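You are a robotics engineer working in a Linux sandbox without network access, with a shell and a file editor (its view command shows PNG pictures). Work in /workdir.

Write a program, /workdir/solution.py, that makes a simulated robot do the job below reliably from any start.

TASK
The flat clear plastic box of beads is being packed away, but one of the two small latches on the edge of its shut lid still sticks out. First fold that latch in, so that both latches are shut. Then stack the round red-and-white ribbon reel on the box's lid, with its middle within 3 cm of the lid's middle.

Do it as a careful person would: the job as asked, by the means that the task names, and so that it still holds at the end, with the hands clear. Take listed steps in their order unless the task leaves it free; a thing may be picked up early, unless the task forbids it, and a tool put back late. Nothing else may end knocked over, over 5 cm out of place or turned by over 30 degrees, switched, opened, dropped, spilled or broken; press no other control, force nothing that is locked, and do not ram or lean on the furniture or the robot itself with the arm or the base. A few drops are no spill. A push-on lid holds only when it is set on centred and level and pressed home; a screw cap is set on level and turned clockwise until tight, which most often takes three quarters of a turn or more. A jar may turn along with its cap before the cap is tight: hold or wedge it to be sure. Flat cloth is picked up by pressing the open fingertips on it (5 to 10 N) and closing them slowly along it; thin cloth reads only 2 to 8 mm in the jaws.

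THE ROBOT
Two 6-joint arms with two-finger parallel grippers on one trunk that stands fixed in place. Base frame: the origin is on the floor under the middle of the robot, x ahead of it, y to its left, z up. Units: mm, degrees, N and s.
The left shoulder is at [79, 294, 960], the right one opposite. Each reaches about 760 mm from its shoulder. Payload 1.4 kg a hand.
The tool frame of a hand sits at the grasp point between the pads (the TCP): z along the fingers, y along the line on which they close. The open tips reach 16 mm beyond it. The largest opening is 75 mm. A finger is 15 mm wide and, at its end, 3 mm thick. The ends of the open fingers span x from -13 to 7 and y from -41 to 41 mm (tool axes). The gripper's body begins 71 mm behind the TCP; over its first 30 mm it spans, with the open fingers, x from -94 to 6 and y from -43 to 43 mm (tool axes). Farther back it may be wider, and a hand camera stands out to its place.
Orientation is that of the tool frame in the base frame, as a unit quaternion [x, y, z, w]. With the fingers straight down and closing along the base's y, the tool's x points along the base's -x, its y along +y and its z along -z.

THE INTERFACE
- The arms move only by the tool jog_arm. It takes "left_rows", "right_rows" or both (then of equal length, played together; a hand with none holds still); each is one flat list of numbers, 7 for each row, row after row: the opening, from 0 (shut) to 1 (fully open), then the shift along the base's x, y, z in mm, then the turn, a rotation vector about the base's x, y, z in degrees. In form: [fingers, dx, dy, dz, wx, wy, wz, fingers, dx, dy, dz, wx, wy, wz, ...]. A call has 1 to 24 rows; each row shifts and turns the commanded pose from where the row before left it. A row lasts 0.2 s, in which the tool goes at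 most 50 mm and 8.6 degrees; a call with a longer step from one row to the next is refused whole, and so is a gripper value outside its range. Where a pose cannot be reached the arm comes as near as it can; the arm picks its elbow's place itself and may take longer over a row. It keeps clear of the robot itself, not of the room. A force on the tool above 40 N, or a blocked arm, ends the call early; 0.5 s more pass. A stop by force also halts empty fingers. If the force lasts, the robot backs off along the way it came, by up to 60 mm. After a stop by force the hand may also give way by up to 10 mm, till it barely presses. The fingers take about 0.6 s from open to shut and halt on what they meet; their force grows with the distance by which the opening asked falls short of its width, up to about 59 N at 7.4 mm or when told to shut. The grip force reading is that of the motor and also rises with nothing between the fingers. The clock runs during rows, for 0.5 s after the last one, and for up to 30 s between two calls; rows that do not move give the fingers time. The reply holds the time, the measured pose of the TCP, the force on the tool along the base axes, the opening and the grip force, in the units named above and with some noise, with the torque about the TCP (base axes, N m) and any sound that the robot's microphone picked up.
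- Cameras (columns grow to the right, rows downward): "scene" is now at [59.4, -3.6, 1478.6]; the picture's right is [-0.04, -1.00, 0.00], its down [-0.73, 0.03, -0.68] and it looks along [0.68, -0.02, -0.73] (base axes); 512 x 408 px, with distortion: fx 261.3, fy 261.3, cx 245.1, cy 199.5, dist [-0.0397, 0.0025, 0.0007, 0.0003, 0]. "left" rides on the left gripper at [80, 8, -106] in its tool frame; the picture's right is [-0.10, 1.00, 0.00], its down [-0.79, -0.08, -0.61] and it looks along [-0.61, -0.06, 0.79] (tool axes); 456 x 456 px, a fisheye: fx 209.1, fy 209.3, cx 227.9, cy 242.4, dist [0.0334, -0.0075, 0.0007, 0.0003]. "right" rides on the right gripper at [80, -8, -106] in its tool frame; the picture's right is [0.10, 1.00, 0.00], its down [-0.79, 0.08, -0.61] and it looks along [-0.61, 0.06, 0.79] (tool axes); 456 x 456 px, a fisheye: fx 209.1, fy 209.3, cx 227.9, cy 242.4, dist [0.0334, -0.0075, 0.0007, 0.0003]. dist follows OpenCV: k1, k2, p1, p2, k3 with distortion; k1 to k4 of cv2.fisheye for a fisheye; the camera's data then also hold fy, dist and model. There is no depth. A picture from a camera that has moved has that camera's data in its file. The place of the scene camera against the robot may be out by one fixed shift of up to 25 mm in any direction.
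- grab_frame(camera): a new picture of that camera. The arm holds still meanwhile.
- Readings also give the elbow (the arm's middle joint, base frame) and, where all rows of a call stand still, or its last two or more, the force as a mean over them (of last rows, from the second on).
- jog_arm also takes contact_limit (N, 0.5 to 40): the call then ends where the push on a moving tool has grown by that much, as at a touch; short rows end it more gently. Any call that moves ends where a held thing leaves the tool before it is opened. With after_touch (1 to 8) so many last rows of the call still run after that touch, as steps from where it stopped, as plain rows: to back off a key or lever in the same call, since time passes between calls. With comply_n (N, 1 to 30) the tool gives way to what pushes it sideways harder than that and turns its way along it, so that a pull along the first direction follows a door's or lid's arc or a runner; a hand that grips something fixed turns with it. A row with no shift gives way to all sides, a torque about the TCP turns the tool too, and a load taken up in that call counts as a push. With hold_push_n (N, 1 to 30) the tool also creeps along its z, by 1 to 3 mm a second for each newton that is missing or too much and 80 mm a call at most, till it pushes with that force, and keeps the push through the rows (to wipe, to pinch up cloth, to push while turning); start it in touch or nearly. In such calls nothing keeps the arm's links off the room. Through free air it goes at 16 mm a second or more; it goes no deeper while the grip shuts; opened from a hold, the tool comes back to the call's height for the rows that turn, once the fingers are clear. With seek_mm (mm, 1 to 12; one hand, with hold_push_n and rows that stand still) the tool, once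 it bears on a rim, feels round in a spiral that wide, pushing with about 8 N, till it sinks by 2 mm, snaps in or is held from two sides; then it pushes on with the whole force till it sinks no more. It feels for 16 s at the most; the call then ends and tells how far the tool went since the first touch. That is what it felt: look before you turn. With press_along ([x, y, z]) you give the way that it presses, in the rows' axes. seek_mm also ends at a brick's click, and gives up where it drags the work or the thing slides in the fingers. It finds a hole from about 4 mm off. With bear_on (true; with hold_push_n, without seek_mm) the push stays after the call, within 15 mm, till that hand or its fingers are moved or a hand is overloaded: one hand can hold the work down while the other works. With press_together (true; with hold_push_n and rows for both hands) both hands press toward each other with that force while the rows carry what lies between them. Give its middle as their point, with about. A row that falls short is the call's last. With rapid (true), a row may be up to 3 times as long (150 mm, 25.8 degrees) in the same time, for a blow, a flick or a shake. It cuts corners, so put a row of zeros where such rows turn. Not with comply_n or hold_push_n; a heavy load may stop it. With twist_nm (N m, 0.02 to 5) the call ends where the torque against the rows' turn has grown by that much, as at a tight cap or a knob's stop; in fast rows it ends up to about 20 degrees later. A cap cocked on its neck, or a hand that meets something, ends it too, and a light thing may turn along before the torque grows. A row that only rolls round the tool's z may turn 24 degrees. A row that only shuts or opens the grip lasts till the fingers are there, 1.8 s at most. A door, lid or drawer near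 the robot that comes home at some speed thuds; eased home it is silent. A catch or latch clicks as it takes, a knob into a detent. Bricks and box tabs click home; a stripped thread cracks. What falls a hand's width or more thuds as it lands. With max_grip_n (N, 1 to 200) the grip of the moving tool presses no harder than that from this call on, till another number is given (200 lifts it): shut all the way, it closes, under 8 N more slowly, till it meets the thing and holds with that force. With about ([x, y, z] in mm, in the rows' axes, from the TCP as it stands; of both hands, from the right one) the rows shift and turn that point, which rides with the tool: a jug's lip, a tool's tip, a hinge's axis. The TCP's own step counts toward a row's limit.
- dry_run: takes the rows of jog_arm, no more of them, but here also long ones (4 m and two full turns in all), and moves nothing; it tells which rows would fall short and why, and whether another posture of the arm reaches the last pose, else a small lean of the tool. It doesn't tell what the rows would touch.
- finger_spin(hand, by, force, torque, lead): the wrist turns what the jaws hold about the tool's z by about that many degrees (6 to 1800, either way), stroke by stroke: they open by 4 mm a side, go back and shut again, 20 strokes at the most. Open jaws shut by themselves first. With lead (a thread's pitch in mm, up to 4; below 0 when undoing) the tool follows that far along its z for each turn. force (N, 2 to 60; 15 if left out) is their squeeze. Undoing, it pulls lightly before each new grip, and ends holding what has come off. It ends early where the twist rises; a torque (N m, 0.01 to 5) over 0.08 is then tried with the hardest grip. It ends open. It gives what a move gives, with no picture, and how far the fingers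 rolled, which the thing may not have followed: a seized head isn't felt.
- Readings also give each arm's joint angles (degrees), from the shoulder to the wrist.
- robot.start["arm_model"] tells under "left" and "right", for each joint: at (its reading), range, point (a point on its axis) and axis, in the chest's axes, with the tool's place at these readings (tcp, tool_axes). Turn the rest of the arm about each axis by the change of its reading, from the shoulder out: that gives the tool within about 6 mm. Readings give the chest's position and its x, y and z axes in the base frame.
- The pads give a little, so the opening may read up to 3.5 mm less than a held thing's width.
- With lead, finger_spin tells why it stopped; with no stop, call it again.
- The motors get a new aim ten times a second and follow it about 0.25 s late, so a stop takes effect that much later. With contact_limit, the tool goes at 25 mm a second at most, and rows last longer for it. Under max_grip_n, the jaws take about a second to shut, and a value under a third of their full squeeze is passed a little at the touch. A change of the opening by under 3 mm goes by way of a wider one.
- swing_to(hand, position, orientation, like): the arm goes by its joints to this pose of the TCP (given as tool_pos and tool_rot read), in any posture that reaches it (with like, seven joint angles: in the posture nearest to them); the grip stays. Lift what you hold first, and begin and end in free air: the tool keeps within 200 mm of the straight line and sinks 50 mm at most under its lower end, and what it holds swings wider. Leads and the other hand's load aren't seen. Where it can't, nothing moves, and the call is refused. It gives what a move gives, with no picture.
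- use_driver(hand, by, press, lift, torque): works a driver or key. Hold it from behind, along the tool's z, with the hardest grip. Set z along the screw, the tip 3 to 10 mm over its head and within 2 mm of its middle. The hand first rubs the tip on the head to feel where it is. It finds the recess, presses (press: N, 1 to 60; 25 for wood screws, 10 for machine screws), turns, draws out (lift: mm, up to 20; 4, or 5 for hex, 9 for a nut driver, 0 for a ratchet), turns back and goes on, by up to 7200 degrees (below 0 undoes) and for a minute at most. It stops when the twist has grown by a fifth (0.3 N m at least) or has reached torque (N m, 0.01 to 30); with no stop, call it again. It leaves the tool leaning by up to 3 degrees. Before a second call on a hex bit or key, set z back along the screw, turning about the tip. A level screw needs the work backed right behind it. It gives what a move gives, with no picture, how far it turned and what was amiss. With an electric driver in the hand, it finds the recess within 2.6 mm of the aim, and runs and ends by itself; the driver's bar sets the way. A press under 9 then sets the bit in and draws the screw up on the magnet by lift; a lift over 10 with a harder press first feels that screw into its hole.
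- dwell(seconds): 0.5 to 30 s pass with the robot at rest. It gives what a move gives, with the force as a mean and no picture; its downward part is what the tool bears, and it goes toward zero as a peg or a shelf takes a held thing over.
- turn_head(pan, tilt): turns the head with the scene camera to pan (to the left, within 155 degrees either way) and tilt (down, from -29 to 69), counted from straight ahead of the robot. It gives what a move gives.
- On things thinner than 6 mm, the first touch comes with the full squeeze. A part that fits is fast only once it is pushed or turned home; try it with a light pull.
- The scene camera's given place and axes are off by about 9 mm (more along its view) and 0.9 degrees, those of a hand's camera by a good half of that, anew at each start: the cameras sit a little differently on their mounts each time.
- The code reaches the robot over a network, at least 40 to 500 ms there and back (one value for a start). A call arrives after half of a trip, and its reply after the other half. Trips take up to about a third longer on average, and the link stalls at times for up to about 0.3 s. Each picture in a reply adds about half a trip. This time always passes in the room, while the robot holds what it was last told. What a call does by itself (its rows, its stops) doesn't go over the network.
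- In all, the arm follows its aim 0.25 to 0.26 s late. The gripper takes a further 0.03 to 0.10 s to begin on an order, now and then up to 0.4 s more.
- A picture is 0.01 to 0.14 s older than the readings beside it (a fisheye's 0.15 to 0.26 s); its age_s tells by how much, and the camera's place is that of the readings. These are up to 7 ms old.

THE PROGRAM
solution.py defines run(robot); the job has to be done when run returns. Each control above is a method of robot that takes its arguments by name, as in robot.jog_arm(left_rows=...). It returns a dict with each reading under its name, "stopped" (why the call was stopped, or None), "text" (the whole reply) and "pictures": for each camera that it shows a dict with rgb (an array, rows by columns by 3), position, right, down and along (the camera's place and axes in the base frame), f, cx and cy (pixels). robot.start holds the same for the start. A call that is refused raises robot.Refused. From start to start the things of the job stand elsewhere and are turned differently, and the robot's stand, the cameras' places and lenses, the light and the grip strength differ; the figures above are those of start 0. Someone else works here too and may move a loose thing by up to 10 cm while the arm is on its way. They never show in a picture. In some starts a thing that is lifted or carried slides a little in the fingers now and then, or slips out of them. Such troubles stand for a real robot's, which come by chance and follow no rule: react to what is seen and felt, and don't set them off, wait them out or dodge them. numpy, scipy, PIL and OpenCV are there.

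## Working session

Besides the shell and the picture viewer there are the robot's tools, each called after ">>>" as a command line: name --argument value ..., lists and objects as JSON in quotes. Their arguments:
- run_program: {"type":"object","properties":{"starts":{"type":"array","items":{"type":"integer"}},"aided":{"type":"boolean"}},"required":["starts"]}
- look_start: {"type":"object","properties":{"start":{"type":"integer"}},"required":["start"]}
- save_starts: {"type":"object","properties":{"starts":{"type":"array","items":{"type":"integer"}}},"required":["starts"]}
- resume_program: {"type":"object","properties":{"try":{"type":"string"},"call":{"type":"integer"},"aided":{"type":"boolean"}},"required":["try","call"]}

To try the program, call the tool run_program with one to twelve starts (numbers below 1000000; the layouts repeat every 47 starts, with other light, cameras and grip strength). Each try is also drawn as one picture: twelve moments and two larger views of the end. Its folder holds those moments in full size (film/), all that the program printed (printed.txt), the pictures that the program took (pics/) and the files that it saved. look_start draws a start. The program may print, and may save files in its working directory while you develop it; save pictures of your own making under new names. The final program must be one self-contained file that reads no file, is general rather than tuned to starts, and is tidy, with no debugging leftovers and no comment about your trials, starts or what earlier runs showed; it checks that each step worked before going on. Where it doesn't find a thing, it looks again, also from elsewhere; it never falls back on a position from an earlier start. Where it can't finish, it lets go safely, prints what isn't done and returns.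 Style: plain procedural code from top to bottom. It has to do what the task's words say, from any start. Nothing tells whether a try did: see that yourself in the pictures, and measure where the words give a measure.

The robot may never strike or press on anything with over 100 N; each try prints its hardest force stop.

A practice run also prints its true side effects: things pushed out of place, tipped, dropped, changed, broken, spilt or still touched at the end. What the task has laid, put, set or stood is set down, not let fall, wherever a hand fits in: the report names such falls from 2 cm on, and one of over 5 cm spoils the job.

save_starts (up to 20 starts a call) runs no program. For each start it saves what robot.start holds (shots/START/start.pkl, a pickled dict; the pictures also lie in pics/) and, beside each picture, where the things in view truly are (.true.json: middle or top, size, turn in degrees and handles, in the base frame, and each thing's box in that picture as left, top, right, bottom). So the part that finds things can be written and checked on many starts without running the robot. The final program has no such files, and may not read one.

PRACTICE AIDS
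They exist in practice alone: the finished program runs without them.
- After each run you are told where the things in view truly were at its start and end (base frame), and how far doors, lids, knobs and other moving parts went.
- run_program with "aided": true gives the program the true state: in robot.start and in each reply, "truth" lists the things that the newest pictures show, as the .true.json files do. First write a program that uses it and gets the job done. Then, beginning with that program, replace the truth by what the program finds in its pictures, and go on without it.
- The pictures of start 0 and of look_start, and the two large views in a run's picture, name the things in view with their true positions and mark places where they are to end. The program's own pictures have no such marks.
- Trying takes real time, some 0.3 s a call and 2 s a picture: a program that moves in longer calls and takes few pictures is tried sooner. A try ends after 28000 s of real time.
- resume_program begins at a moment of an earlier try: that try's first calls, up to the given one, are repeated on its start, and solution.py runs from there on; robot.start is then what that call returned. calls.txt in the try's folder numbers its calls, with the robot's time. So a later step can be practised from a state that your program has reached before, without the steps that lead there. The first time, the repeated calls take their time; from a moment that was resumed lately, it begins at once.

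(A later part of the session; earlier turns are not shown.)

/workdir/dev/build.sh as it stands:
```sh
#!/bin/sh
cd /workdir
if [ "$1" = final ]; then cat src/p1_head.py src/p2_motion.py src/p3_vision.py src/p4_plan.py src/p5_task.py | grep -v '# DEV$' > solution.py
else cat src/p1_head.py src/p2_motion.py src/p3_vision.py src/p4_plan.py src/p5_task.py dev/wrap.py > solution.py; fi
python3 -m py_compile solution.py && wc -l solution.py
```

```bash
cd /workdir && sed -n 760,1040p solution.py
```

```text
    if np.isinf(cost):
        return arm, None
    reach_out(work["arms"], arm, 1, place, axes)
    return arm, look(arm, find_box, work["box"], 60)


def inspect_latches(work):
    """How far each latch is seen to stick out, or None. The first look also corrects the head camera's place."""
    arm, box = view_box(work, work["arms"])
    if box is None:
        return None
    if not work["head_shift"].any():
        shift = work["head_shift"] = flat(box[0] - work["box"][0])
        for thing in "box", "reel":
            work[thing] = work[thing][0] + shift, work[thing][1]
    latches = np.array([sticking_out(arm["picture"], box, along) for along in LATCHES])
    return None if np.isnan(latches).any() else latches


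# ---------------------------------------------------------------- the box

def approach_wall(work, spot, facing, path, most_overhang):
    """Bring shut fingers over a spot of the lid's edge. Returns the arm, its axes and the wall it sees, or None."""
    box = work["box"]
    wall = wall_pose(box, spot, facing)
    cost, arm, axes = plan_stroke(work["arms"], wall, path, most_overhang)
    if np.isinf(cost):
        return None
    reach_out(work["arms"], arm, 0, wall[0] + wall[1] @ [0, 12, 55] - leading_tip(axes, wall[1][:, 1]), axes)
    box = look(arm, find_box, box, 54)
    if box is None:
        return None
    wall = wall_pose(box, spot, facing)
    cost, _, axes = plan_stroke([arm], wall, path, most_overhang + 10, near=axes)
    if np.isinf(cost):
        return None
    move(arm, wall[0] + wall[1] @ [0, 12, 15] - leading_tip(axes, wall[1][:, 1]), axes, 15)
    box = look(arm, find_box, box, 18)
    if box is None:
        return None
    wall = wall_pose(box, spot, facing)
    return arm, axes, (wall[0] - leading_tip(axes, wall[1][:, 1]), wall[1])


def fold_latch(work, along):
    """Wipe a latch down and inward with the fingertips until it clicks. Returns whether they got to wipe it."""
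    wipe = np.array([[0, 8, 5], [0, 7, -5], [0, 5, -11], [0, 2, -13], [0, -1, -13], [0, -4, -13],
                     [0, -8, -12], [0, -12, -11], [0, -16, -10]])
    ready = approach_wall(work, complex(along, BOX_HALF[1]), 1j, wipe[:7:2], 10)
    if ready is None:
        return False
    arm, axes, (origin, wall_axes) = ready
    clicks = arm["clicks"]
    move_exactly(arm, origin + wall_axes @ wipe[0], axes, 8)
    for point in wipe[1:]:
        went = move(arm, origin + wall_axes @ point, axes, 4)
        past_wall = (origin - tool_pose(arm)[0]) @ wall_axes[:, 1]
        if not went or arm["clicks"] > clicks or past_wall > 5:
            break
    move(arm, origin + [[0, 11, -7], [0, 12, 30]] @ wall_axes.T, axes, 8)
    return True


def drag(work, find, thing, spots, shift, force):
    """Slide a thing with the shut fingertips pressed on its top by about so many N. Returns False if no arm can."""
    cost, arm, axes, offset = plan_press(work["arms"], thing[0], spots, shift)
    if np.isinf(cost):
        return False
    reach_out(work["arms"], arm, 0, thing[0] + offset + 70 * UP, axes)
    thing = look(arm, find, thing, 54)
    if thing is None:
        return True
    cost, _, axes, offset = plan_press([arm], thing[0], spots, shift, near=axes)
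    if np.isinf(cost) or not move(arm, thing[0] + offset + 35 * UP, axes, 8):
        return False
    thing = look(arm, find, thing, 20)
    if thing is None or not move(arm, thing[0] + offset - 4 * UP, axes, 8):
        return True
    end = thing[0] + offset + shift
    lever = flat(end - shift / 2 - arm["base"])
    press = force * SOFTNESS * (lever @ lever) * (UP + 0.45 * unit(lever))
    arm["trim"] -= press
    if move(arm, [end - shift, end], axes, 8):
        move(arm, end + flat(end - tool_pose(arm)[0]).clip(-25, 25), axes, 8)
    arm["trim"] += press
    move(arm, tool_pose(arm)[0] + 30 * UP, axes, 8)
    return True


def push_wall(work, spot, facing, length):
    """Push the box by a fingertip on its side. Returns False if no arm can do that."""
    path = np.array([[0, 16, -12], [0, -length - 7, -12]])
    if np.isinf(plan_stroke(work["arms"], wall_pose(work["box"], spot, facing), path, 45)[0]):
        return False
    ready = approach_wall(work, spot, facing, path, 45)
    if ready is not None:
        arm, axes, (origin, wall_axes) = ready
        path = path + [[0, 0, 0], [0, 11 * np.tan(np.radians(overhang(axes, wall_axes).clip(0, 45))), 0]]
        start, end = origin + path @ wall_axes.T
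        if move(arm, [start + 20 * wall_axes[:, 2], start], axes, 10) and move(arm, end, axes, 6):
            move(arm, end + 0.7 * flat(end - tool_pose(arm)[0]).clip(-12, 12), axes, 6)
        clear = tool_pose(arm)[0] + 8 * wall_axes[:, 1]
        move(arm, [clear, clear + 40 * UP], axes, 10)
    return True


def slide_box(work, badness):
    """Slide the box one step toward a pose of less badness. Returns whether there was such a step."""
    box, work["touched"] = work["box"], True
    for spot, facing, length in plan_pushes(work, badness):
        if abs(spot) < BOX_HALF[1]:
            place, axes = wall_pose(box, spot, facing)
            if drag(work, find_box, box, [place - box[0]], -length * axes[:, 1], 10):
                return True
        elif push_wall(work, spot, facing, length):
            return True
    return False


def shut_latch(work):
    """Fold in the latch that sticks out; where it faces away out of reach, slide the box round first."""
    def reach_at_latch(place, direction):
        latch = place + direction * complex(LATCHES[chosen], BOX_HALF[1])
        return spare_reach(work["arms"], latch, 1j * direction, FOLD_REACH) - margin

    def badness(place, direction):
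        return 3 * (15 - reach_at_latch(place, direction)).clip(0) + 0.15 * displacement(work, place, direction)

    chosen, wipes, margin = None, np.zeros(2), 0
    for _ in range(18):
        if not survey(work):
            return False
        if chosen is None:
            latches = inspect_latches(work)
            if latches is None:
                continue
            signs = latches.max() < LATCH_SHUT, any(arm["clicks"] for arm in work["arms"]), wipes.sum() > 2
            if sum(signs) > 1:
                return True
            chosen = (latches - 2 * wipes).argmax()
        if reach_at_latch(*planar(work["box"])) > 0 or not slide_box(work, badness):
            margin = min(margin + 10, 40)
            if fold_latch(work, LATCHES[chosen]):
                wipes[chosen] += 1
                chosen = None
    return False


def displacement(work, place, direction):
    """How far poses are from where the box stood before the hands moved it, with a degree counted as 1.7 mm."""
    now_place, now_direction = planar(work["box"])
    turned = np.angle(work["turned"] * direction / now_direction, deg=True)
    return np.hypot(abs(work["shifted"] + place - now_place), 1.7 * turned)


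def put_box_back(work):
    """Slide the box back if the hands moved it. Returns whether its latches are shut after that."""
    slides = 0
    while displacement(work, *planar(work["box"])) > 22 + 2 * slides and slides < 12:
        if not slide_box(work, lambda *pose: 2 * displacement(work, *pose).clip(8)) or not survey(work):
            break
        slides += 1
    return slides == 0 or shut_latch(work)


# ---------------------------------------------------------------- the reel

def slide_reel(work, shift):
    reel = work["reel"]
    inward = unit(min((flat(arm["base"] - reel[0]) for arm in work["arms"]), key=np.linalg.norm))
    drag(work, find_reel, reel, np.outer([0, 12, 24], inward), shift, 3.5)


def behind(reel, axes, back, height):
    """The place of the TCP that has the pads some mm behind and above the middle of the reel's top."""
    return reel[0] - back * unit(np.cross(axes[:, 1], UP)) + height * UP - axes @ PAD


def grip_reel(arm, reel, axes):
    """Lower the open fingers behind the reel, slide them along its sides and grip it. Returns whether they hold it."""
    move_exactly(arm, behind(reel, axes, 24, 24), axes, 10, 4)
    reel = look(arm, find_reel, reel, 20)
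    if reel is None:
        return False
    for back in 22, 0:
        if not move_exactly(arm, behind(reel, axes, back, 0), axes, 8, 2.5):
            return False
    return set_grip(arm, 0, max_grip_n=25) > 2 * REEL_RADIUS - 6


def holds_reel(arm):
    return arm["grip"] == 0 and arm["reading"][arm["side"] + "_opening"] > 1.5 * REEL_RADIUS


def let_go(arm):
    """Open the fingers and draw them back and up."""
    set_grip(arm, 1)
    position, axes = tool_pose(arm)
    back = position - 15 * unit(np.cross(axes[:, 1], UP))
    move(arm, [back + 8 * UP, back + 45 * UP], axes, 8)


def carry_reel(work, arm, picking):
    """Pick the reel up, carry it low and set it down on the lid; or back on the table, if that cannot be done."""
    _, box = view_box(work, [arm])
    if box is None:
        return
    reel = work["reel"][0] + (box[0] - work["box"][0]) / 2, levelled(box)
    travel(arm, behind(reel, picking, 25, 70), picking)
    reel = look(arm, find_reel, reel, 60)
    if reel is None:
        return
    cost, _, picking, putting, short = plan_carry([arm], reel, box)
    if np.isinf(cost):
        return
    if grip_reel(arm, reel, picking):
        picked_at = tool_pose(arm)[0]
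        lifted = picked_at + (BOX_HEIGHT + CLEARANCE) * UP
        over_lid = (REEL_HEIGHT + CLEARANCE) * UP - short - putting @ PAD
        if (move_exactly(arm, lifted, picking, 10, 6) and holds_reel(arm)
                and move(arm, box[0] + over_lid, putting, 20) and holds_reel(arm)):
            picture, (position, axes) = hand_picture(arm), tool_pose(arm)
            hide_reel(picture, (position + axes @ PAD, axes @ picking.T), 6)
            above = (find_box(picture, box, 30) or box)[0] + over_lid
            move(arm, [above - 8 * UP, above - (CLEARANCE + 7) * UP], putting, 6)
        elif holds_reel(arm):
            move(arm, [lifted, picked_at - 4 * UP], picking, 12)
    let_go(arm)


def stack_reel(work):
    """Put the reel on the middle of the lid. Returns whether it was seen to lie there."""
    for attempt in range(14):
        miss, margin = flat(work["box"][0] - work["reel"][0]), 15 + 3 * attempt
        if work["stacked"] and np.linalg.norm(miss) < 15 + min(attempt, 7):
            return True
        cost, arm, picking, putting, short = plan_carry(stacking_arms(work), work["reel"], work["box"], margin)
        if work["stacked"]:
            slide_reel(work, miss)
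        elif np.isfinite(cost):
            carry_reel(work, arm, picking)
        else:
            slide_reel(work, plan_slide(work, margin))
        if not survey(work):
            return False
    return work["stacked"] and np.linalg.norm(flat(work["box"][0] - work["reel"][0])) < 27


# ---------------------------------------------------------------- the job

def run(robot):
    arms = [make_arm(robot, side) for side in ("left", "right")]
    work = {"robot": robot, "arms": arms, "head": None, "head_shift": np.zeros(3),
            "touched": False, "shifted": 0j, "turned": 1 + 0j}
    shut = stacked = False
    try:
        for arm in arms:
            park(arm)
            hand_picture(arm)
        shut = shut_latch(work) and put_box_back(work)
        stacked = shut and stack_reel(work)
    except robot.Refused as refusal:
        print("The robot refused a call:", refusal)
    for arm in arms:
        if holds_reel(arm):
            move(arm, tool_pose(arm)[0] - (BOX_HEIGHT + CLEARANCE) * UP, step=8)
            let_go(arm)
        park(arm)
    if not shut:
        print("Not done: the latch is not shut.")
    if abs(work["shifted"]) > 50 or abs(np.angle(work["turned"], deg=True)) > 30:
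        print("Not done: the box is not back in its place.")
    if not stacked:
        print("Not done: the reel is not on the middle of the lid.")
```

>>> run_program --starts '[1042,1047,1064,1068,1077,1054,1063,1065,1080,1035,1040,1034]' --aided false

```text
start 1042: the program ran to its end; ended at 260 s after 109 calls; force stops 0; side effects: none; picture: runs/030_start1042/film.png
truly, at the start (base frame, mm): ribbon reel middle [673.0, -75.0, 758.0], turned -105.0 degrees; bead box middle [573.0, 190.0, 760.0], turned -108.0 degrees; bead box lid middle [572.0, 190.0, 772.0], turned to -0.0 degrees (shut 0.0, open 184.0)
truly, at the end (base frame, mm): left bead box latch middle [643.0, 223.0, 767.0], turned to -0.0 degrees (shut 0.0, open 70.0); ribbon reel middle [570.0, 197.0, 781.0], turned -81.0 degrees; bead box middle [566.0, 190.0, 760.0], turned -104.0 degrees; bead box lid middle [565.0, 190.0, 772.0], turned to -0.0 degrees (shut 0.0, open 184.0); elastic cord hank middle [626.0, 256.0, 755.0], turned -80.0 degrees
truly, parts that move: bead box lid turns from 0 (shut) to 184 (open) degrees: -0 at the start, -0 to -0 on the way, -0 at the end; left bead box latch turns from 0 (shut) to 70 (open) degrees: 70 at the start, -0 to 70 on the way, -0 at the end; right bead box latch turns from 0 (shut) to 70 (open) degrees: -0 at the start, -0 to -0 on the way, -0 at the end; felt flower turns from 0 (shut) to 55 (open) degrees: 0.2 at the start, 0.2 to 0.2 on the way, 0.2 at the end; kitchen scale tare button slides from 0 (shut) to 2 (open) mm: -0 at the start, -0 to -0 on the way, -0 at the end; glue pot switch turns from 12 (shut) to -12 (open) degrees: 12 at the start, 12 to 12 on the way, 12 at the end; winder crank turns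 from 0 (shut) to 360 (open) degrees: 0 at the start, 0 to 0 on the way, 0 at the end; winder spool turns from 0 (shut) to 360 (open) degrees: 0 at the start, 0 to 0 on the way, 0 at the end

start 1047: the program ran to its end; ended at 402 s after 177 calls; force stops 0; side effects: none; picture: runs/030_start1047/film.png
truly, at the start (base frame, mm): ribbon reel middle [552.0, -130.0, 758.0], turned 94.0 degrees; bead box middle [740.0, 101.0, 760.0], turned 27.0 degrees; bead box lid middle [740.0, 101.0, 772.0], turned to -0.0 degrees (shut 0.0, open 184.0)
truly, at the end (base frame, mm): left bead box latch middle [665.0, 135.0, 767.0], turned to -0.0 degrees (shut 0.0, open 70.0); ribbon reel middle [720.0, 103.0, 781.0], turned 115.0 degrees; bead box middle [741.0, 99.0, 760.0], turned 28.0 degrees
truly, parts that move: bead box lid turns from 0 (shut) to 184 (open) degrees: -0 at the start, -0 to 0.2 on the way, -0 at the end; left bead box latch turns from 0 (shut) to 70 (open) degrees: 70 at the start, -0 to 70 on the way, -0 at the end; felt flower turns from 0 (shut) to 55 (open) degrees: 0.2 at the start, 0.2 to 0.2 on the way, 0.2 at the end; felt flower turns from 0 (shut) to 55 (open) degrees: 0 at the start, 0 to 0 on the way, 0 at the end; glue pot switch turns from 12 (shut) to -12 (open) degrees: 12 at the start, 12 to 12 on the way, 12 at the end; crackle bead turns from 0 (shut) to 55 (open) degrees: -0 at the start, -0 to -0 on the way, -0 at the end; right bead box latch turns from 0 (shut) to 70 (open) degrees: -0 at the start, -0 to -0 on the way, -0 at the end; felt flower turns from 0 (shut) to 55 (open) degrees: 0.2 at the start, 0.2 to 0.2 on the way, 0.2 at the end

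start 1064: the program ran to its end; ended at 193 s after 93 calls; force stops 0; side effects: none; picture: runs/030_start1064/film.png
truly, at the start (base frame, mm): ribbon reel middle [638.0, -66.0, 758.0], turned 100.0 degrees; bead box middle [608.0, 170.0, 760.0], turned -148.0 degrees; bead box lid middle [608.0, 170.0, 772.0], turned to -0.0 degrees (shut 0.0, open 184.0)
truly, at the end (base frame, mm): ribbon reel middle [622.0, 174.0, 781.0], turned 119.0 degrees; bead box middle [620.0, 173.0, 760.0], turned -150.0 degrees; bead box lid middle [620.0, 174.0, 772.0], turned to -0.0 degrees (shut 0.0, open 184.0)
truly, parts that move: bead box lid turns from 0 (shut) to 184 (open) degrees: -0 at the start, -0 to -0 on the way, -0 at the end; left bead box latch turns from 0 (shut) to 70 (open) degrees: 70 at the start, -0 to 70 on the way, -0 at the end; right bead box latch turns from 0 (shut) to 70 (open) degrees: -0 at the start, -0 to -0 on the way, -0 at the end; felt flower turns from 0 (shut) to 55 (open) degrees: 0.2 at the start, 0.2 to 0.2 on the way, 0.2 at the end; kitchen scale tare button slides from 0 (shut) to 2 (open) mm: -0 at the start, -0 to -0 on the way, -0 at the end; glue pot switch turns from 12 (shut) to -12 (open) degrees: 12 at the start, 12 to 12 on the way, 12 at the end; winder crank turns from 0 (shut) to 360 (open) degrees: 0 at the start, 0 to 0 on the way, 0 at the end

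start 1068: the program ran to its end; ended at 355 s after 186 calls; force stops 0; side effects: none; picture: runs/030_start1068/film.png
truly, at the start (base frame, mm): ribbon reel middle [658.0, -268.0, 758.0], turned -176.0 degrees; bead box middle [672.0, 117.0, 760.0], turned -131.0 degrees; bead box lid middle [671.0, 118.0, 772.0], turned to -0.0 degrees (shut 0.0, open 184.0)
truly, at the end (base frame, mm): ribbon reel middle [665.0, 109.0, 781.0], turned -151.0 degrees; bead box middle [663.0, 110.0, 760.0], turned -127.0 degrees; winder crank middle [603.0, 695.0, 802.0], turned to 0.0 degrees (shut 0.0, open 360.0)
truly, parts that move: bead box lid turns from 0 (shut) to 184 (open) degrees: -0 at the start, -0 to -0 on the way, -0 at the end; winder crank turns from 0 (shut) to 360 (open) degrees: 0 at the start, 0 to 0 on the way, 0 at the end; glue pot switch turns from 12 (shut) to -12 (open) degrees: 12 at the start, 12 to 12 on the way, 12 at the end; left bead box latch turns from 0 (shut) to 70 (open) degrees: 70 at the start, -0 to 70 on the way, -0 at the end; right bead box latch turns from 0 (shut) to 70 (open) degrees: -0 at the start, -0 to -0 on the way, -0 at the end; felt flower turns from 0 (shut) to 55 (open) degrees: 0.2 at the start, 0.2 to 0.2 on the way, 0.2 at the end; crackle bead turns from 0 (shut) to 55 (open) degrees: -0 at the start, -0 to -0 on the way, -0 at the end; felt flower turns from 0 (shut) to 55 (open) degrees: 0 at the start, 0 to 0 on the way, 0 at the end

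start 1077: the program ran to its end; ended at 254 s after 119 calls; force stops 0; side effects: none; picture: runs/030_start1077/film.png
truly, at the start (base frame, mm): ribbon reel middle [686.0, -134.0, 758.0], turned -66.0 degrees; bead box middle [690.0, 112.0, 760.0], turned -70.0 degrees; bead box lid middle [690.0, 112.0, 772.0], turned to -0.0 degrees (shut 0.0, open 184.0)
truly, at the end (base frame, mm): left bead box latch middle [727.0, 183.0, 767.0], turned to -0.0 degrees (shut 0.0, open 70.0); ribbon reel middle [680.0, 109.0, 781.0], turned -43.0 degrees; bead box middle [684.0, 112.0, 760.0], turned -69.0 degrees
truly, parts that move: bead box lid turns from 0 (shut) to 184 (open) degrees: -0 at the start, -0 to -0 on the way, -0 at the end; felt flower turns from 0 (shut) to 55 (open) degrees: 0.2 at the start, 0.2 to 0.2 on the way, 0.2 at the end; left bead box latch turns from 0 (shut) to 70 (open) degrees: 70 at the start, -0 to 70 on the way, -0 at the end; right bead box latch turns from 0 (shut) to 70 (open) degrees: -0 at the start, -0 to -0 on the way, -0 at the end; glue pot switch turns from 12 (shut) to -12 (open) degrees: 12 at the start, 12 to 12 on the way, 12 at the end; kitchen scale tare button slides from 0 (shut) to 2 (open) mm: -0 at the start, -0 to -0 on the way, -0 at the end

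start 1054: the program ran to its end; ended at 111 s after 45 calls; force stops 0; side effects: none; picture: runs/030_start1054/film.png
truly, at the start (base frame, mm): ribbon reel middle [696.0, -204.0, 758.0], turned -99.0 degrees; bead box middle [728.0, -2.0, 760.0], turned 93.0 degrees
truly, at the end (base frame, mm): left bead box latch middle [665.0, -57.0, 767.0], turned to 0.0 degrees (shut 0.0, open 70.0); ribbon reel middle [718.0, -7.0, 781.0], turned -84.0 degrees; bead box middle [728.0, -2.0, 760.0], turned 94.0 degrees; winder crank middle [604.0, 695.0, 802.0], turned to 0.0 degrees (shut 0.0, open 360.0)
truly, parts that move: winder crank turns from 0 (shut) to 360 (open) degrees: 0 at the start, 0 to 0 on the way, 0 at the end; left bead box latch turns from 0 (shut) to 70 (open) degrees: 70 at the start, 0 to 70 on the way, 0 at the end; right bead box latch turns from 0 (shut) to 70 (open) degrees: -0 at the start, -0 to -0 on the way, -0 at the end; bead box lid turns from 0 (shut) to 184 (open) degrees: -0 at the start, -0 to -0 on the way, -0 at the end; glue pot switch turns from 12 (shut) to -12 (open) degrees: 12 at the start, 12 to 12 on the way, 12 at the end; felt flower turns from 0 (shut) to 55 (open) degrees: 0.2 at the start, 0.2 to 0.2 on the way, 0.2 at the end; felt flower turns from 0 (shut) to 55 (open) degrees: 0 at the start, 0 to 0 on the way, 0 at the end; felt flower turns from 0 (shut) to 55 (open) degrees: 0.2 at the start, 0.2 to 0.2 on the way, 0.2 at the end

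start 1063: the program ran to its end; ended at 241 s after 112 calls; force stops 0; side effects: none; picture: runs/030_start1063/film.png
truly, at the start (base frame, mm): ribbon reel middle [723.0, -195.0, 758.0], turned -12.0 degrees; bead box middle [540.0, 165.0, 760.0], turned -132.0 degrees; bead box lid middle [539.0, 166.0, 772.0], turned to -0.0 degrees (shut 0.0, open 184.0)
truly, at the end (base frame, mm): left bead box latch middle [616.0, 166.0, 767.0], turned to -0.0 degrees (shut 0.0, open 70.0); ribbon reel middle [532.0, 175.0, 781.0], turned 23.0 degrees; bead box middle [533.0, 169.0, 760.0], turned -129.0 degrees; bead box lid middle [532.0, 169.0, 772.0], turned to -0.0 degrees (shut 0.0, open 184.0); elastic cord hank middle [615.0, 202.0, 755.0], turned -105.0 degrees
truly, parts that move: bead box lid turns from 0 (shut) to 184 (open) degrees: -0 at the start, -0 to -0 on the way, -0 at the end; left bead box latch turns from 0 (shut) to 70 (open) degrees: 70 at the start, -0 to 70 on the way, -0 at the end; right bead box latch turns from 0 (shut) to 70 (open) degrees: -0 at the start, -0 to -0 on the way, -0 at the end; kitchen scale tare button slides from 0 (shut) to 2 (open) mm: -0 at the start, -0 to -0 on the way, -0 at the end; felt flower turns from 0 (shut) to 55 (open) degrees: 0.2 at the start, 0.2 to 0.2 on the way, 0.2 at the end; glue pot switch turns from 12 (shut) to -12 (open) degrees: 12 at the start, 12 to 12 on the way, 12 at the end; die press lever turns from 0 (shut) to 36 (open) degrees: -0 at the start, -0 to -0 on the way, -0 at the end

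start 1065: the program ran to its end; ended at 249 s after 101 calls; force stops 0; side effects: none; picture: runs/030_start1065/film.png
truly, at the start (base frame, mm): left bead box latch middle [444.0, 103.0, 772.0], turned to 70.0 degrees (shut 0.0, open 70.0); ribbon reel middle [687.0, -22.0, 758.0], turned 57.0 degrees; bead box middle [476.0, 183.0, 760.0], turned 122.0 degrees; right bead box latch middle [393.0, 190.0, 767.0], turned to -0.0 degrees (shut 0.0, open 70.0); bead box lid middle [476.0, 183.0, 772.0], turned to -0.0 degrees (shut 0.0, open 184.0)
truly, at the end (base frame, mm): left bead box latch middle [447.0, 104.0, 767.0], turned to 0.0 degrees (shut 0.0, open 70.0); ribbon reel middle [482.0, 182.0, 781.0], turned 63.0 degrees; bead box middle [476.0, 183.0, 760.0], turned 122.0 degrees; right bead box latch middle [393.0, 190.0, 767.0], turned to -0.0 degrees (shut 0.0, open 70.0); bead box lid middle [476.0, 183.0, 772.0], turned to -0.0 degrees (shut 0.0, open 184.0); elastic cord hank middle [482.0, 95.0, 755.0], turned 147.0 degrees
truly, parts that move: left bead box latch turns from 0 (shut) to 70 (open) degrees: 70 at the start, 0 to 70 on the way, 0 at the end; right bead box latch turns from 0 (shut) to 70 (open) degrees: -0 at the start, -0 to -0 on the way, -0 at the end; bead box lid turns from 0 (shut) to 184 (open) degrees: -0 at the start, -0 to -0 on the way, -0 at the end; felt flower turns from 0 (shut) to 55 (open) degrees: 0.2 at the start, 0.2 to 0.2 on the way, 0.2 at the end; felt flower turns from 0 (shut) to 55 (open) degrees: 0.2 at the start, 0.2 to 0.2 on the way, 0.2 at the end; felt flower turns from 0 (shut) to 55 (open) degrees: 0 at the start, 0 to 0 on the way, 0 at the end; winder crank turns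 from 0 (shut) to 360 (open) degrees: 0 at the start, 0 to 0 on the way, 0 at the end; kitchen scale tare button slides from 0 (shut) to 2 (open) mm: -0 at the start, -0 to -0 on the way, -0 at the end

start 1080: the program ran to its end; ended at 154 s after 69 calls; force stops 0; side effects: none; picture: runs/030_start1080/film.png
truly, at the start (base frame, mm): ribbon reel middle [706.0, -174.0, 758.0], turned 145.0 degrees; bead box middle [736.0, 71.0, 760.0], turned 91.0 degrees
truly, at the end (base frame, mm): left bead box latch middle [672.0, 19.0, 767.0], turned to -0.0 degrees (shut 0.0, open 70.0); ribbon reel middle [741.0, 69.0, 781.0], turned 170.0 degrees; bead box middle [737.0, 71.0, 760.0], turned 91.0 degrees; winder crank middle [604.0, 695.0, 802.0], turned to 0.0 degrees (shut 0.0, open 360.0)
truly, parts that move: winder crank turns from 0 (shut) to 360 (open) degrees: 0 at the start, 0 to 0 on the way, 0 at the end; left bead box latch turns from 0 (shut) to 70 (open) degrees: 70 at the start, -0 to 70 on the way, -0 at the end; right bead box latch turns from 0 (shut) to 70 (open) degrees: -0 at the start, -0 to -0 on the way, -0 at the end; bead box lid turns from 0 (shut) to 184 (open) degrees: -0 at the start, -0 to -0 on the way, -0 at the end; glue pot switch turns from 12 (shut) to -12 (open) degrees: 12 at the start, 12 to 12 on the way, 12 at the end; felt flower turns from 0 (shut) to 55 (open) degrees: 0.2 at the start, 0.2 to 0.2 on the way, 0.2 at the end; felt flower turns from 0 (shut) to 55 (open) degrees: 0 at the start, 0 to 0 on the way, 0 at the end; crackle bead turns from 0 (shut) to 55 (open) degrees: -0 at the start, -0 to -0 on the way, -0 at the end

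start 1035: the program ran to its end; ended at 467 s after 191 calls; force stops 0; side effects: none; picture: runs/030_start1035/film.png
truly, at the start (base frame, mm): left bead box latch middle [523.0, 65.0, 772.0], turned to 70.0 degrees (shut 0.0, open 70.0); ribbon reel middle [726.0, 4.0, 758.0], turned -137.0 degrees; bead box middle [543.0, 149.0, 760.0], turned 131.0 degrees; right bead box latch middle [460.0, 144.0, 767.0], turned to -0.0 degrees (shut 0.0, open 70.0); bead box lid middle [544.0, 150.0, 772.0], turned to -0.0 degrees (shut 0.0, open 184.0)
truly, at the end (base frame, mm): left bead box latch middle [526.0, 68.0, 767.0], turned to 0.1 degrees (shut 0.0, open 70.0); ribbon reel middle [734.0, 4.0, 758.0], turned -137.0 degrees; bead box middle [543.0, 149.0, 760.0], turned 131.0 degrees; right bead box latch middle [460.0, 144.0, 767.0], turned to -0.0 degrees (shut 0.0, open 70.0); bead box lid middle [544.0, 150.0, 772.0], turned to -0.0 degrees (shut 0.0, open 184.0)
truly, parts that move: left bead box latch turns from 0 (shut) to 70 (open) degrees: 70 at the start, 0.1 to 70 on the way, 0.1 at the end; right bead box latch turns from 0 (shut) to 70 (open) degrees: -0 at the start, -0 to -0 on the way, -0 at the end; bead box lid turns from 0 (shut) to 184 (open) degrees: -0 at the start, -0 to -0 on the way, -0 at the end; felt flower turns from 0 (shut) to 55 (open) degrees: 0.2 at the start, 0.2 to 0.2 on the way, 0.2 at the end
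Not done: the reel is not on the middle of the lid.

start 1040: the program ran to its end; ended at 128 s after 55 calls; force stops 0; side effects: none; picture: runs/030_start1040/film.png
truly, at the start (base frame, mm): ribbon reel middle [397.0, -139.0, 758.0], turned 158.0 degrees; bead box middle [489.0, 117.0, 760.0], turned -140.0 degrees; bead box lid middle [488.0, 117.0, 772.0], turned to -0.0 degrees (shut 0.0, open 184.0)
truly, at the end (base frame, mm): left bead box latch middle [570.0, 98.0, 767.0], turned to 0.0 degrees (shut 0.0, open 70.0); ribbon reel middle [489.0, 118.0, 781.0], turned 159.0 degrees; bead box middle [489.0, 117.0, 760.0], turned -140.0 degrees; bead box lid middle [488.0, 117.0, 772.0], turned to -0.0 degrees (shut 0.0, open 184.0); tailor's chalk middle [661.0, -368.0, 753.0], turned -70.0 degrees; index card middle [680.0, 350.0, 751.0], turned -85.0 degrees
truly, parts that move: bead box lid turns from 0 (shut) to 184 (open) degrees: -0 at the start, -0 to -0 on the way, -0 at the end; winder crank turns from 0 (shut) to 360 (open) degrees: 0 at the start, 0 to 0 on the way, 0 at the end; right bead box latch turns from 0 (shut) to 70 (open) degrees: -0 at the start, -0 to -0 on the way, -0 at the end; left bead box latch turns from 0 (shut) to 70 (open) degrees: 70 at the start, 0 to 70 on the way, 0 at the end; felt flower turns from 0 (shut) to 55 (open) degrees: 0.2 at the start, 0.2 to 0.2 on the way, 0.2 at the end; kitchen scale tare button slides from 0 (shut) to 2 (open) mm: -0 at the start, -0 to -0 on the way, -0 at the end

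start 1034: the program ran to its end; ended at 91 s after 46 calls; force stops 0; side effects: none; picture: runs/030_start1034/film.png
truly, at the start (base frame, mm): ribbon reel middle [664.0, -164.0, 758.0], turned 21.0 degrees; bead box middle [540.0, 129.0, 760.0], turned 146.0 degrees; bead box lid middle [540.0, 129.0, 772.0], turned to -0.0 degrees (shut 0.0, open 184.0)
truly, at the end (base frame, mm): left bead box latch middle [544.0, 46.0, 767.0], turned to -0.0 degrees (shut 0.0, open 70.0); ribbon reel middle [543.0, 135.0, 781.0], turned 50.0 degrees; bead box middle [540.0, 129.0, 760.0], turned 146.0 degrees; right bead box latch middle [461.0, 102.0, 767.0], turned to -0.0 degrees (shut 0.0, open 70.0); bead box lid middle [540.0, 129.0, 772.0], turned to -0.0 degrees (shut 0.0, open 184.0)
truly, parts that move: bead box lid turns from 0 (shut) to 184 (open) degrees: -0 at the start, -0 to -0 on the way, -0 at the end; left bead box latch turns from 0 (shut) to 70 (open) degrees: 70 at the start, -0 to 70 on the way, -0 at the end; right bead box latch turns from 0 (shut) to 70 (open) degrees: -0 at the start, -0 to -0 on the way, -0 at the end; winder crank turns from 0 (shut) to 360 (open) degrees: 0 at the start, 0 to 0 on the way, 0 at the end
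```

View /workdir/runs/030_start1035/film.png

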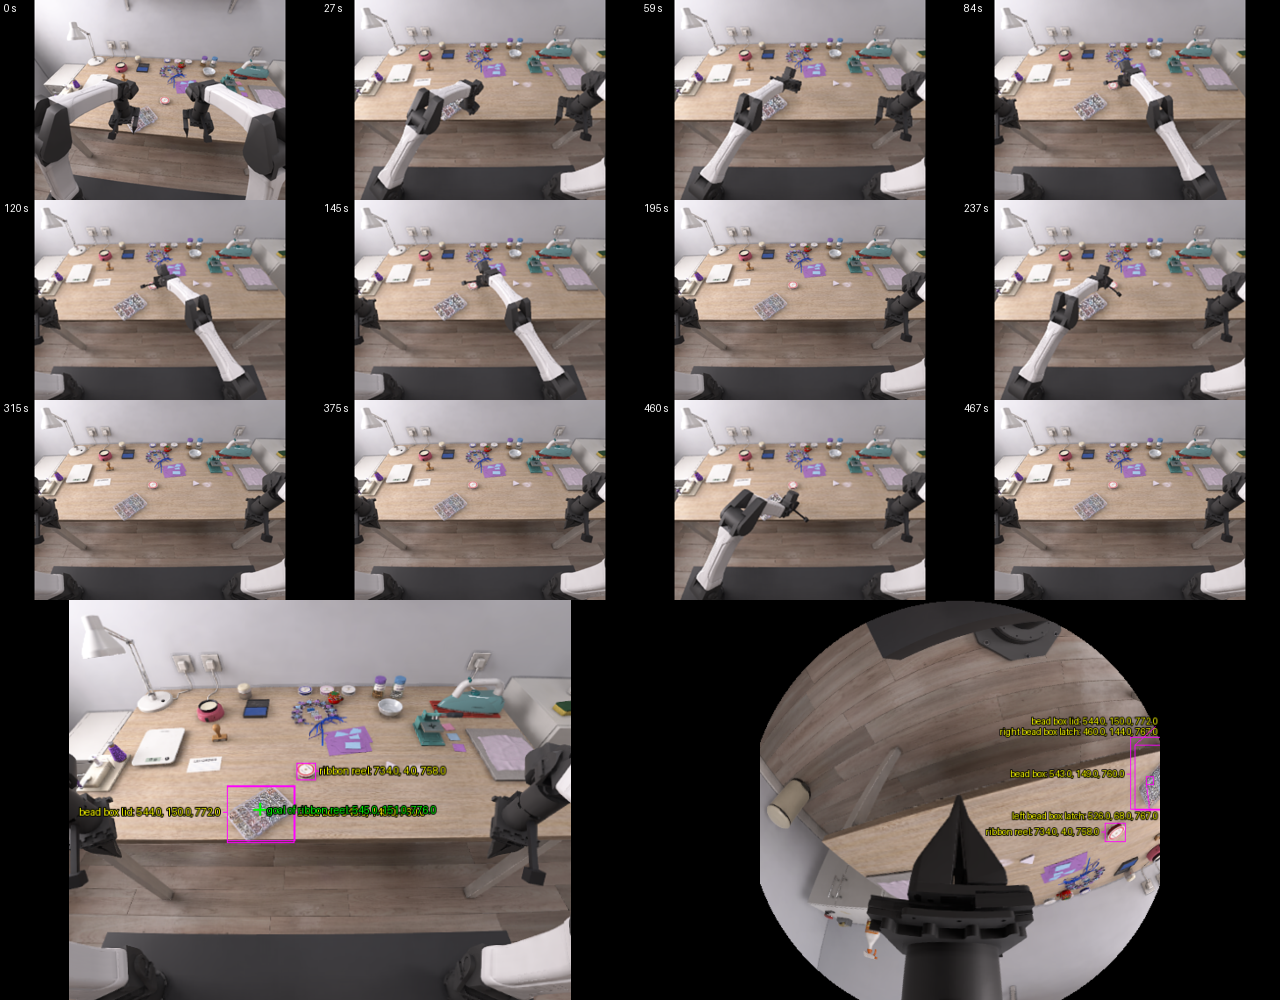

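```bash
cd /workdir && ls runs/030_start1035 runs/030_start1035/pics | head -150 | tr '\n' ' '; cut -c1-170 runs/030_start1035/calls.txt | sed -n 1,80p; cat dev/wrap.py
```

```text
runs/030_start1035: calls.txt film film.png pics printed.txt solution.py  runs/030_start1035/pics: 000_left.json 000_left.png 000_right.json 000_right.png 000_scene.json 000_scene.png 002_left.json 002_left.png 005_right.json 005_right.png 007_scene.json 007_scene.png 009_left.json 009_left.png 013_left.json 013_left.png 015_left.json 015_left.png 026_scene.json 026_scene.png 029_left.json 029_left.png 033_left.json 033_left.png 036_left.json 036_left.png 045_scene.json 045_scene.png 049_right.json 049_right.png 052_right.json 052_right.png 061_scene.json 061_scene.png 065_right.json 065_right.png 068_right.json 068_right.png 077_scene.json 077_scene.png 081_right.json 081_right.png 083_right.json 083_right.png 092_scene.json 092_scene.png 095_left.json 095_left.png 098_left.json 098_left.png 106_scene.json 106_scene.png 109_left.json 109_left.png 112_left.json 112_left.png 120_scene.json 120_scene.png 123_left.json 123_left.png 125_left.json 125_left.png 134_scene.json 134_scene.png 137_left.json 137_left.png 139_left.json 139_left.png 147_scene.json 147_scene.png 150_left.json 150_left.png 152_left.json 152_left.png 160_scene.json 160_scene.png 163_left.json 163_left.png 165_left.json 165_left.png 173_scene.json 173_scene.png 176_left.json 176_left.png 178_left.json 178_left.png 186_scene.json 186_scene.png 189_left.json 189_left.png 191_left.json 191_left.png 199_scene.json 199_scene.png 202_left.json 202_left.png 204_left.json 204_left.png 212_scene.json 212_scene.png 215_left.json 215_left.png 217_left.json 217_left.png 225_scene.json 225_scene.png 1 2.6 s jog_arm
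2 2.8 s grab_frame
3 5.9 s jog_arm
4 6.1 s grab_frame
5 7.5 s turn_head
6 7.7 s grab_frame
7 12.5 s jog_arm
8 12.7 s grab_frame
9 19.4 s jog_arm
10 21.4 s jog_arm
11 21.6 s grab_frame
12 23.9 s jog_arm
13 24.1 s grab_frame
14 26.8 s jog_arm
15 28.1 s jog_arm
16 29.2 s jog_arm
17 31.0 s jog_arm
18 32.2 s jog_arm
19 37.6 s jog_arm
20 39.7 s jog_arm
21 39.9 s grab_frame
22 45.1 s jog_arm
23 45.4 s grab_frame
24 52.9 s jog_arm
25 54.8 s jog_arm
26 55.0 s grab_frame
27 59.4 s jog_arm
28 59.5 s grab_frame
29 64.0 s jog_arm
30 68.3 s jog_arm
31 69.6 s jog_arm
32 71.2 s jog_arm
33 72.3 s jog_arm
34 76.8 s jog_arm
35 77.0 s grab_frame
36 84.0 s jog_arm
37 85.2 s jog_arm
38 85.4 s grab_frame
39 89.7 s jog_arm
40 89.8 s grab_frame
41 94.0 s jog_arm
42 98.3 s jog_arm
43 99.7 s jog_arm
44 101.1 s jog_arm
45 102.2 s jog_arm
46 106.5 s jog_arm
47 106.7 s grab_frame
48 113.7 s jog_arm
49 114.8 s jog_arm
50 115.0 s grab_frame
51 119.7 s jog_arm
52 119.9 s grab_frame
53 124.5 s jog_arm
54 128.6 s jog_arm
55 129.9 s jog_arm
56 131.4 s jog_arm
57 132.6 s jog_arm
58 137.0 s jog_arm
59 137.2 s grab_frame
60 143.8 s jog_arm
61 144.9 s jog_arm
62 145.1 s grab_frame
63 149.3 s jog_arm
64 149.5 s grab_frame
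65 153.6 s jog_arm
66 157.9 s jog_arm
67 159.2 s jog_arm
68 160.7 s jog_arm
69 161.8 s jog_arm
70 166.1 s jog_arm
71 166.3 s grab_frame
72 173.1 s jog_arm
73 173.9 s jog_arm
74 174.1 s grab_frame
75 178.4 s jog_arm
76 178.6 s grab_frame
77 182.5 s jog_arm
78 186.6 s jog_arm
79 187.9 s jog_arm
80 189.3 s jog_arm


# ======== development wrapper
import pickle as _pk, time as _time, traceback as _tb, sys as _sys
_run = run
_D = {'truth': {}, 'n': 0}
def _log(*a):
    with open('dev.log', 'a') as f: print(*a, file=f)
class _Proxy:
    def __init__(s, r):
        s.r = r; s.start = r.start; s.Refused = r.Refused; s.last = r.start; s.k = 0; s.note(r.start)
    def note(s, r):
        for t in r.get('truth') or []: _D['truth'][t['name']] = t
        if 'left_tool_pos' in r: s.last = r
    def __getattr__(s, name):
        fn = getattr(s.r, name)
        def call(**kw):
            r = fn(**kw); s.note(r); s.k += 1; T = _D['truth']
            who = '>'.join(f.name for f in _tb.extract_stack()[:-1] if f.filename == __file__ and f.name not in ('run', 'jog', 'move', 'take_picture'))
            if name == 'grab_frame':
                d = dict(r); d['state'] = {k: v for k, v in s.last.items() if k not in ('pictures', 'truth')}
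                d['alltruth'] = {k: v for k, v in T.items() if 'bead box' in k or 'reel' in k}; d['who'] = who; d.pop('truth', None)
                d['shift'] = {a['side']: a['lens_shift'].copy() for a in _D.get('arms', [])}
                _pk.dump(d, open('g%03d_%s.pkl' % (s.k, kw['camera']), 'wb'))
                _log(s.k, 'GRAB', kw['camera'], who)
            elif name == 'jog_arm':
                h = 'left' if 'left_rows' in kw else 'right'
                extra = [k[:40] + ':' + str(v)[:90] for k, v in r.items() if k not in ('stopped', 'text', 'time', 'truth', 'pictures') and not k.startswith(('left_', 'right_', 'chest', 'head', 'left joints', 'right joints'))]
                g = lambda n, k: T.get(n, {}).get(k)
                _log(s.k, r['time'], h[0], who, r[h + '_tool_pos'], 'F', r[h + '_ft_force'], 'o', r[h + '_opening'], r[h + '_grasp_force'], *extra,
                     *(['|', g('left bead box latch', 'now'), g('bead box', 'centre'), g('bead box', 'yaw'), g('ribbon reel', 'centre'), g('ribbon reel', 'tilt')] if T else []))
            return r
        return call
_make_arm = make_arm
def make_arm(robot, side):
    a = _make_arm(robot, side); _D.setdefault('arms', []).append(a); return a
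def run(robot):
    np.set_printoptions(precision=1, suppress=True, linewidth=200)
    _run(_Proxy(robot))
```

```bash
cd /workdir && python3 -c "
from PIL import Image
import glob
n=['033_left','036_left','049_right','052_right','065_right','068_right','095_left','098_left']
im=Image.new('RGB',(456*4,456*2))
for i,k in enumerate(n): im.paste(Image.open('runs/030_start1035/pics/%s.png'%k),(456*(i%4),456*(i//4)))
im.save('/tmp/a.png')"; dev/build.sh; grep -n 'DEV$' src/p5_task.py | cut -c1-260; cat dev/lg.sh
```

```text
1094 solution.py
25:        _log('SURVEY reel %.2f box %.2f' % (reel_score, box_score), reel[0], box[0], round(heading(box[1][:, 0])))  # DEV
77:    _log('APPROACH', spot, facing, cost, arm['side'], overhang(axes, wall[1]))  # DEV
86:    _log('  replanned', cost, overhang(axes, wall[1]))  # DEV
107:    _log('  at', (tool_pose(arm)[0] - origin) @ wall_axes)  # DEV
110:        _log('  at', (tool_pose(arm)[0] - origin) @ wall_axes, 'for', point)  # DEV
121:    _log('DRAG', shift, offset, cost, arm['side'], axes[2] * 100)  # DEV
129:    _log('  again', offset, cost, axes[2] * 100)  # DEV
135:    _log('  landed', tool_pose(arm)[0] - thing[0] - offset)  # DEV
142:    _log('  missed', end - tool_pose(arm)[0])  # DEV
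153:    _log('PUSH', spot, facing, path[1] * [1, 1, 0])  # DEV
161:        _log('  missed', (end - tool_pose(arm)[0]) @ wall_axes)  # DEV
195:            _log('LATCHES', latches, wipes)  # DEV
221:        _log('DISPLACED', np.round(work['shifted']), round(np.angle(work['turned'], deg=True)))  # DEV
276:    _log('  carry', cost, np.degrees(np.arccos([-picking[2, 2], -putting[2, 2]])), short)  # DEV
289:            _log('  set down', tool_pose(arm)[0] - above + 20 * UP)  # DEV
299:        _log('STACK', work['stacked'], miss)  # DEV
303:        _log('  carry', cost, arm['side'], np.degrees(np.arccos([-picking[2, 2], -putting[2, 2]])), short)  # DEV
326:            _log('LENS', arm['lens_shift'], arm['clarity'])  # DEV
#!/bin/sh
# one-line-ish summary of a run
for d in "$@"; do python3 - $d <<'P'
import sys,re
d=sys.argv[1];o=[];at=None;n=lambda l:re.findall(r'-?\d+\.?\d*|inf',l)
for l in open(d+'/dev.log'):
    v=n(l)
    if l.startswith('LENS'): o.append('lens%.2f'%float(v[-1]))
    elif l.startswith('SURVEY'): o.append('S(%s,%s)'%(v[0][1:],v[1][1:]))
    elif l.startswith('LATCHES'): o.append('L'+l[8:l.find(']')+1].replace('  ',' ') if 'None' not in l else 'Lnone')
    elif l.startswith('APPROACH'): o.append('A'+('l' if 'left' in l else 'r')+('inf' if 'inf' in l else ''))
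    elif l.startswith('  replanned'): o.append('oh%.0f'%float(v[1])+('INF' if 'inf' in l else ''))
    elif l.startswith('  box score'): o.append('b'+v[0][1:]+','+v[1]) if float(v[0])<.55 or float(v[1])<.9 else 0
    elif l.startswith('  box none'): o.append('NOBOX')
    elif l.startswith('  box share'): o.append('sh'+v[0][1:]) if float(v[0])<.9 else 0
    elif l.startswith('  reel score'): o.append('r(%s,%s)'%(v[0][1:],v[1][1:])) if float(v[0])<.65 or float(v[1])>.16 else 0
    elif l.startswith('  reel not'): o.append('NOREEL')
    elif l.startswith('  at'):
        if at: o.append('click@'+','.join('%.0f'%float(x) for x in v[:3])+'/'+(v[4] if len(v)>4 else ''))
        at=None
    elif l.startswith('PUSH'): o.append('PUSH'+v[-2].rstrip('.'))
    elif l.startswith('DRAG'): o.append('DRAG(%.0f,%.0f)'%(float(v[0]),float(v[1])))
    elif l.startswith('  landed'): o.append('land(%.0f,%.0f)'%(float(v[0]),float(v[1])))
    elif l.startswith('INJECT'): o.append('INJ'+v[0])
    elif l.startswith('DISPL'): o.append('D'+l[10:].strip())
    elif l.startswith('STACK'): o.append('ON(%.0f,%.0f)'%(float(v[0]),float(v[1])) if 'True' in l else 'ST')
    elif l.startswith('  carry'): o.append('c%.0f'%float(v[0])+('l' if 'left' in l else 'r' if 'right' in l else '/%.0f'%float(v[1]))) if not o[-1].startswith('ON') else 0
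    elif l.startswith('  set down'): o.append('down%.0f'%float(v[2]))
    elif l[0].isdigit():
        if 'heard:' in l: at='click' in l;o.append('' if at else re.search(r'heard:\S+',l)[0])
        if 'grip_reel>set_grip' in l: o.append('grip'+re.search(r' o (\S+)',l)[1])
        if 'stopped' in l or 'out of reach' in l: o.append('<%s %s>'%(v[0],l[re.search('stopped|out of reach',l).start():].split('|')[0][:90]))
print(d[5:],' '.join(x for x in o if x),open(d+'/printed.txt').read().strip()[-600:])
P
done
```

View /tmp/a.png

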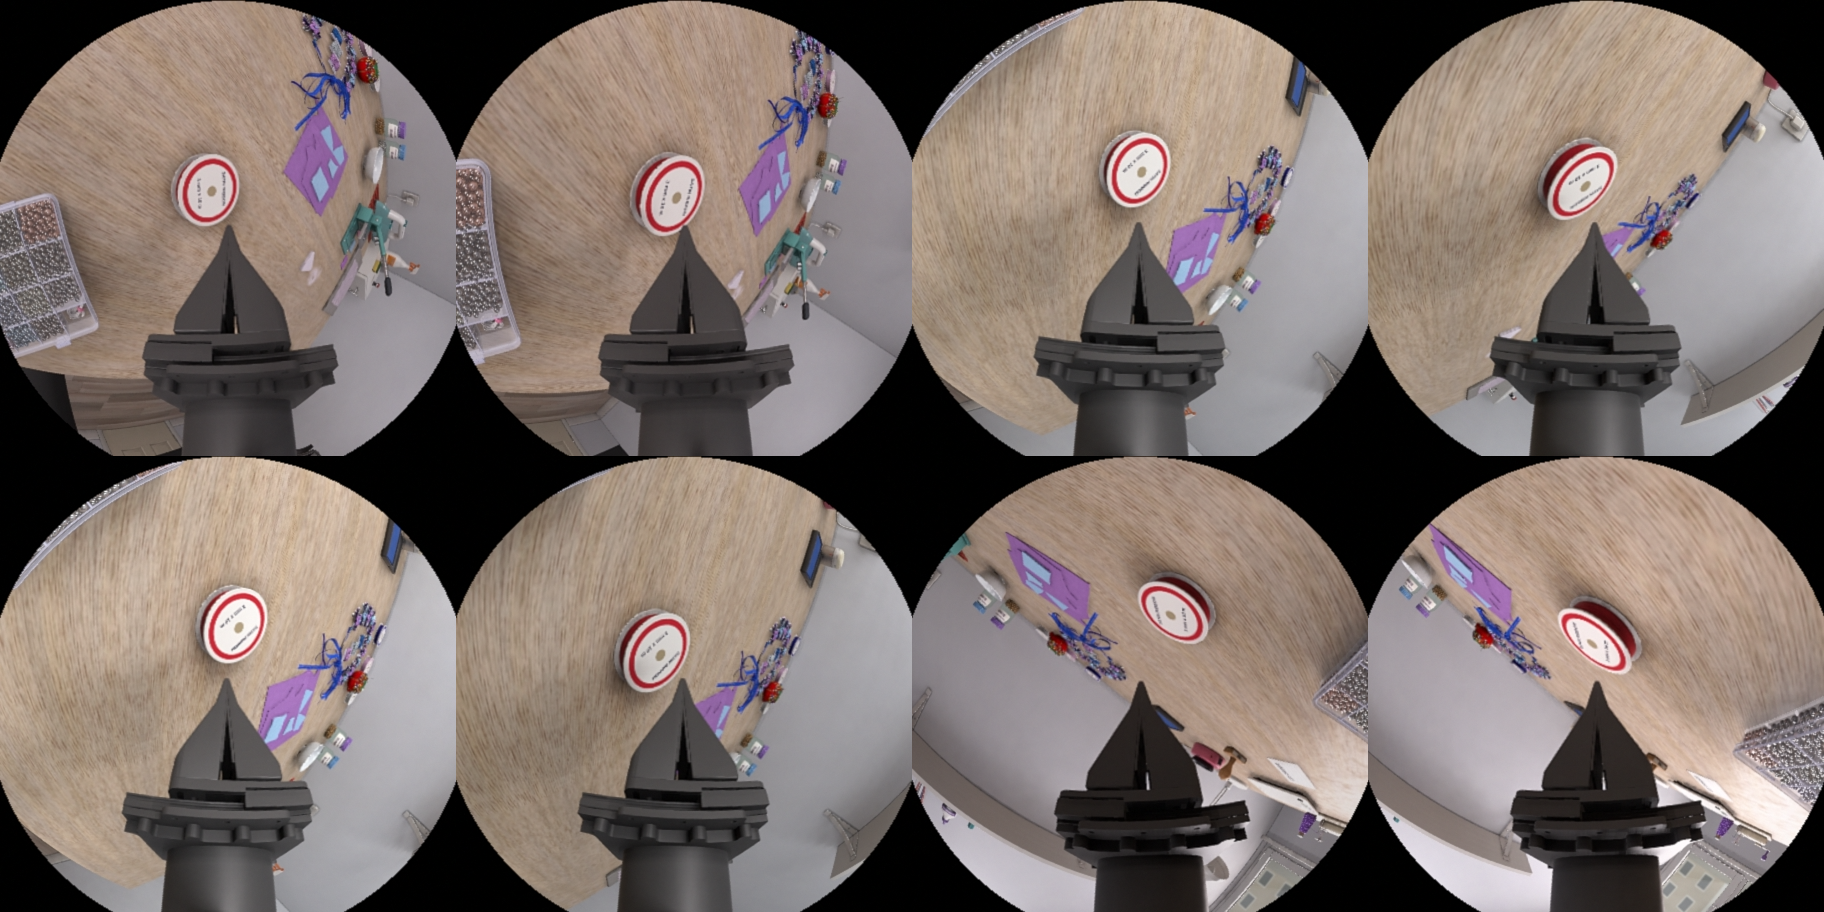

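```bash
cd /workdir && dev/build.sh && sed -i 's/for attempt in range(14):/for attempt in range(3):/' solution.py && grep -n 'for attempt' solution.py
```

```text
1094 solution.py
1011:    for attempt in range(3):
```

>>> run_program --starts '[1035]' --aided true

```text
start 1035: the program ran to its end; ended at 132 s after 59 calls; force stops 0; side effects: none; picture: runs/031_start1035/film.png
truly, at the start (base frame, mm): left bead box latch middle [523.0, 65.0, 772.0], turned to 70.0 degrees (shut 0.0, open 70.0); ribbon reel middle [726.0, 4.0, 758.0], turned -137.0 degrees; bead box middle [543.0, 149.0, 760.0], turned 131.0 degrees; right bead box latch middle [460.0, 144.0, 767.0], turned to -0.0 degrees (shut 0.0, open 70.0); bead box lid middle [544.0, 150.0, 772.0], turned to -0.0 degrees (shut 0.0, open 184.0)
truly, at the end (base frame, mm): left bead box latch middle [526.0, 68.0, 767.0], turned to -0.0 degrees (shut 0.0, open 70.0); ribbon reel middle [731.0, 1.0, 758.0], turned -138.0 degrees; bead box middle [543.0, 149.0, 760.0], turned 131.0 degrees; bead box lid middle [544.0, 150.0, 772.0], turned to -0.0 degrees (shut 0.0, open 184.0)
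truly, parts that move: left bead box latch turns from 0 (shut) to 70 (open) degrees: 70 at the start, -0 to 70 on the way, -0 at the end; right bead box latch turns from 0 (shut) to 70 (open) degrees: -0 at the start, -0 to -0 on the way, -0 at the end; bead box lid turns from 0 (shut) to 184 (open) degrees: -0 at the start, -0 to -0 on the way, -0 at the end; felt flower turns from 0 (shut) to 55 (open) degrees: 0.2 at the start, 0.2 to 0.2 on the way, 0.2 at the end
Not done: the reel is not on the middle of the lid.
```

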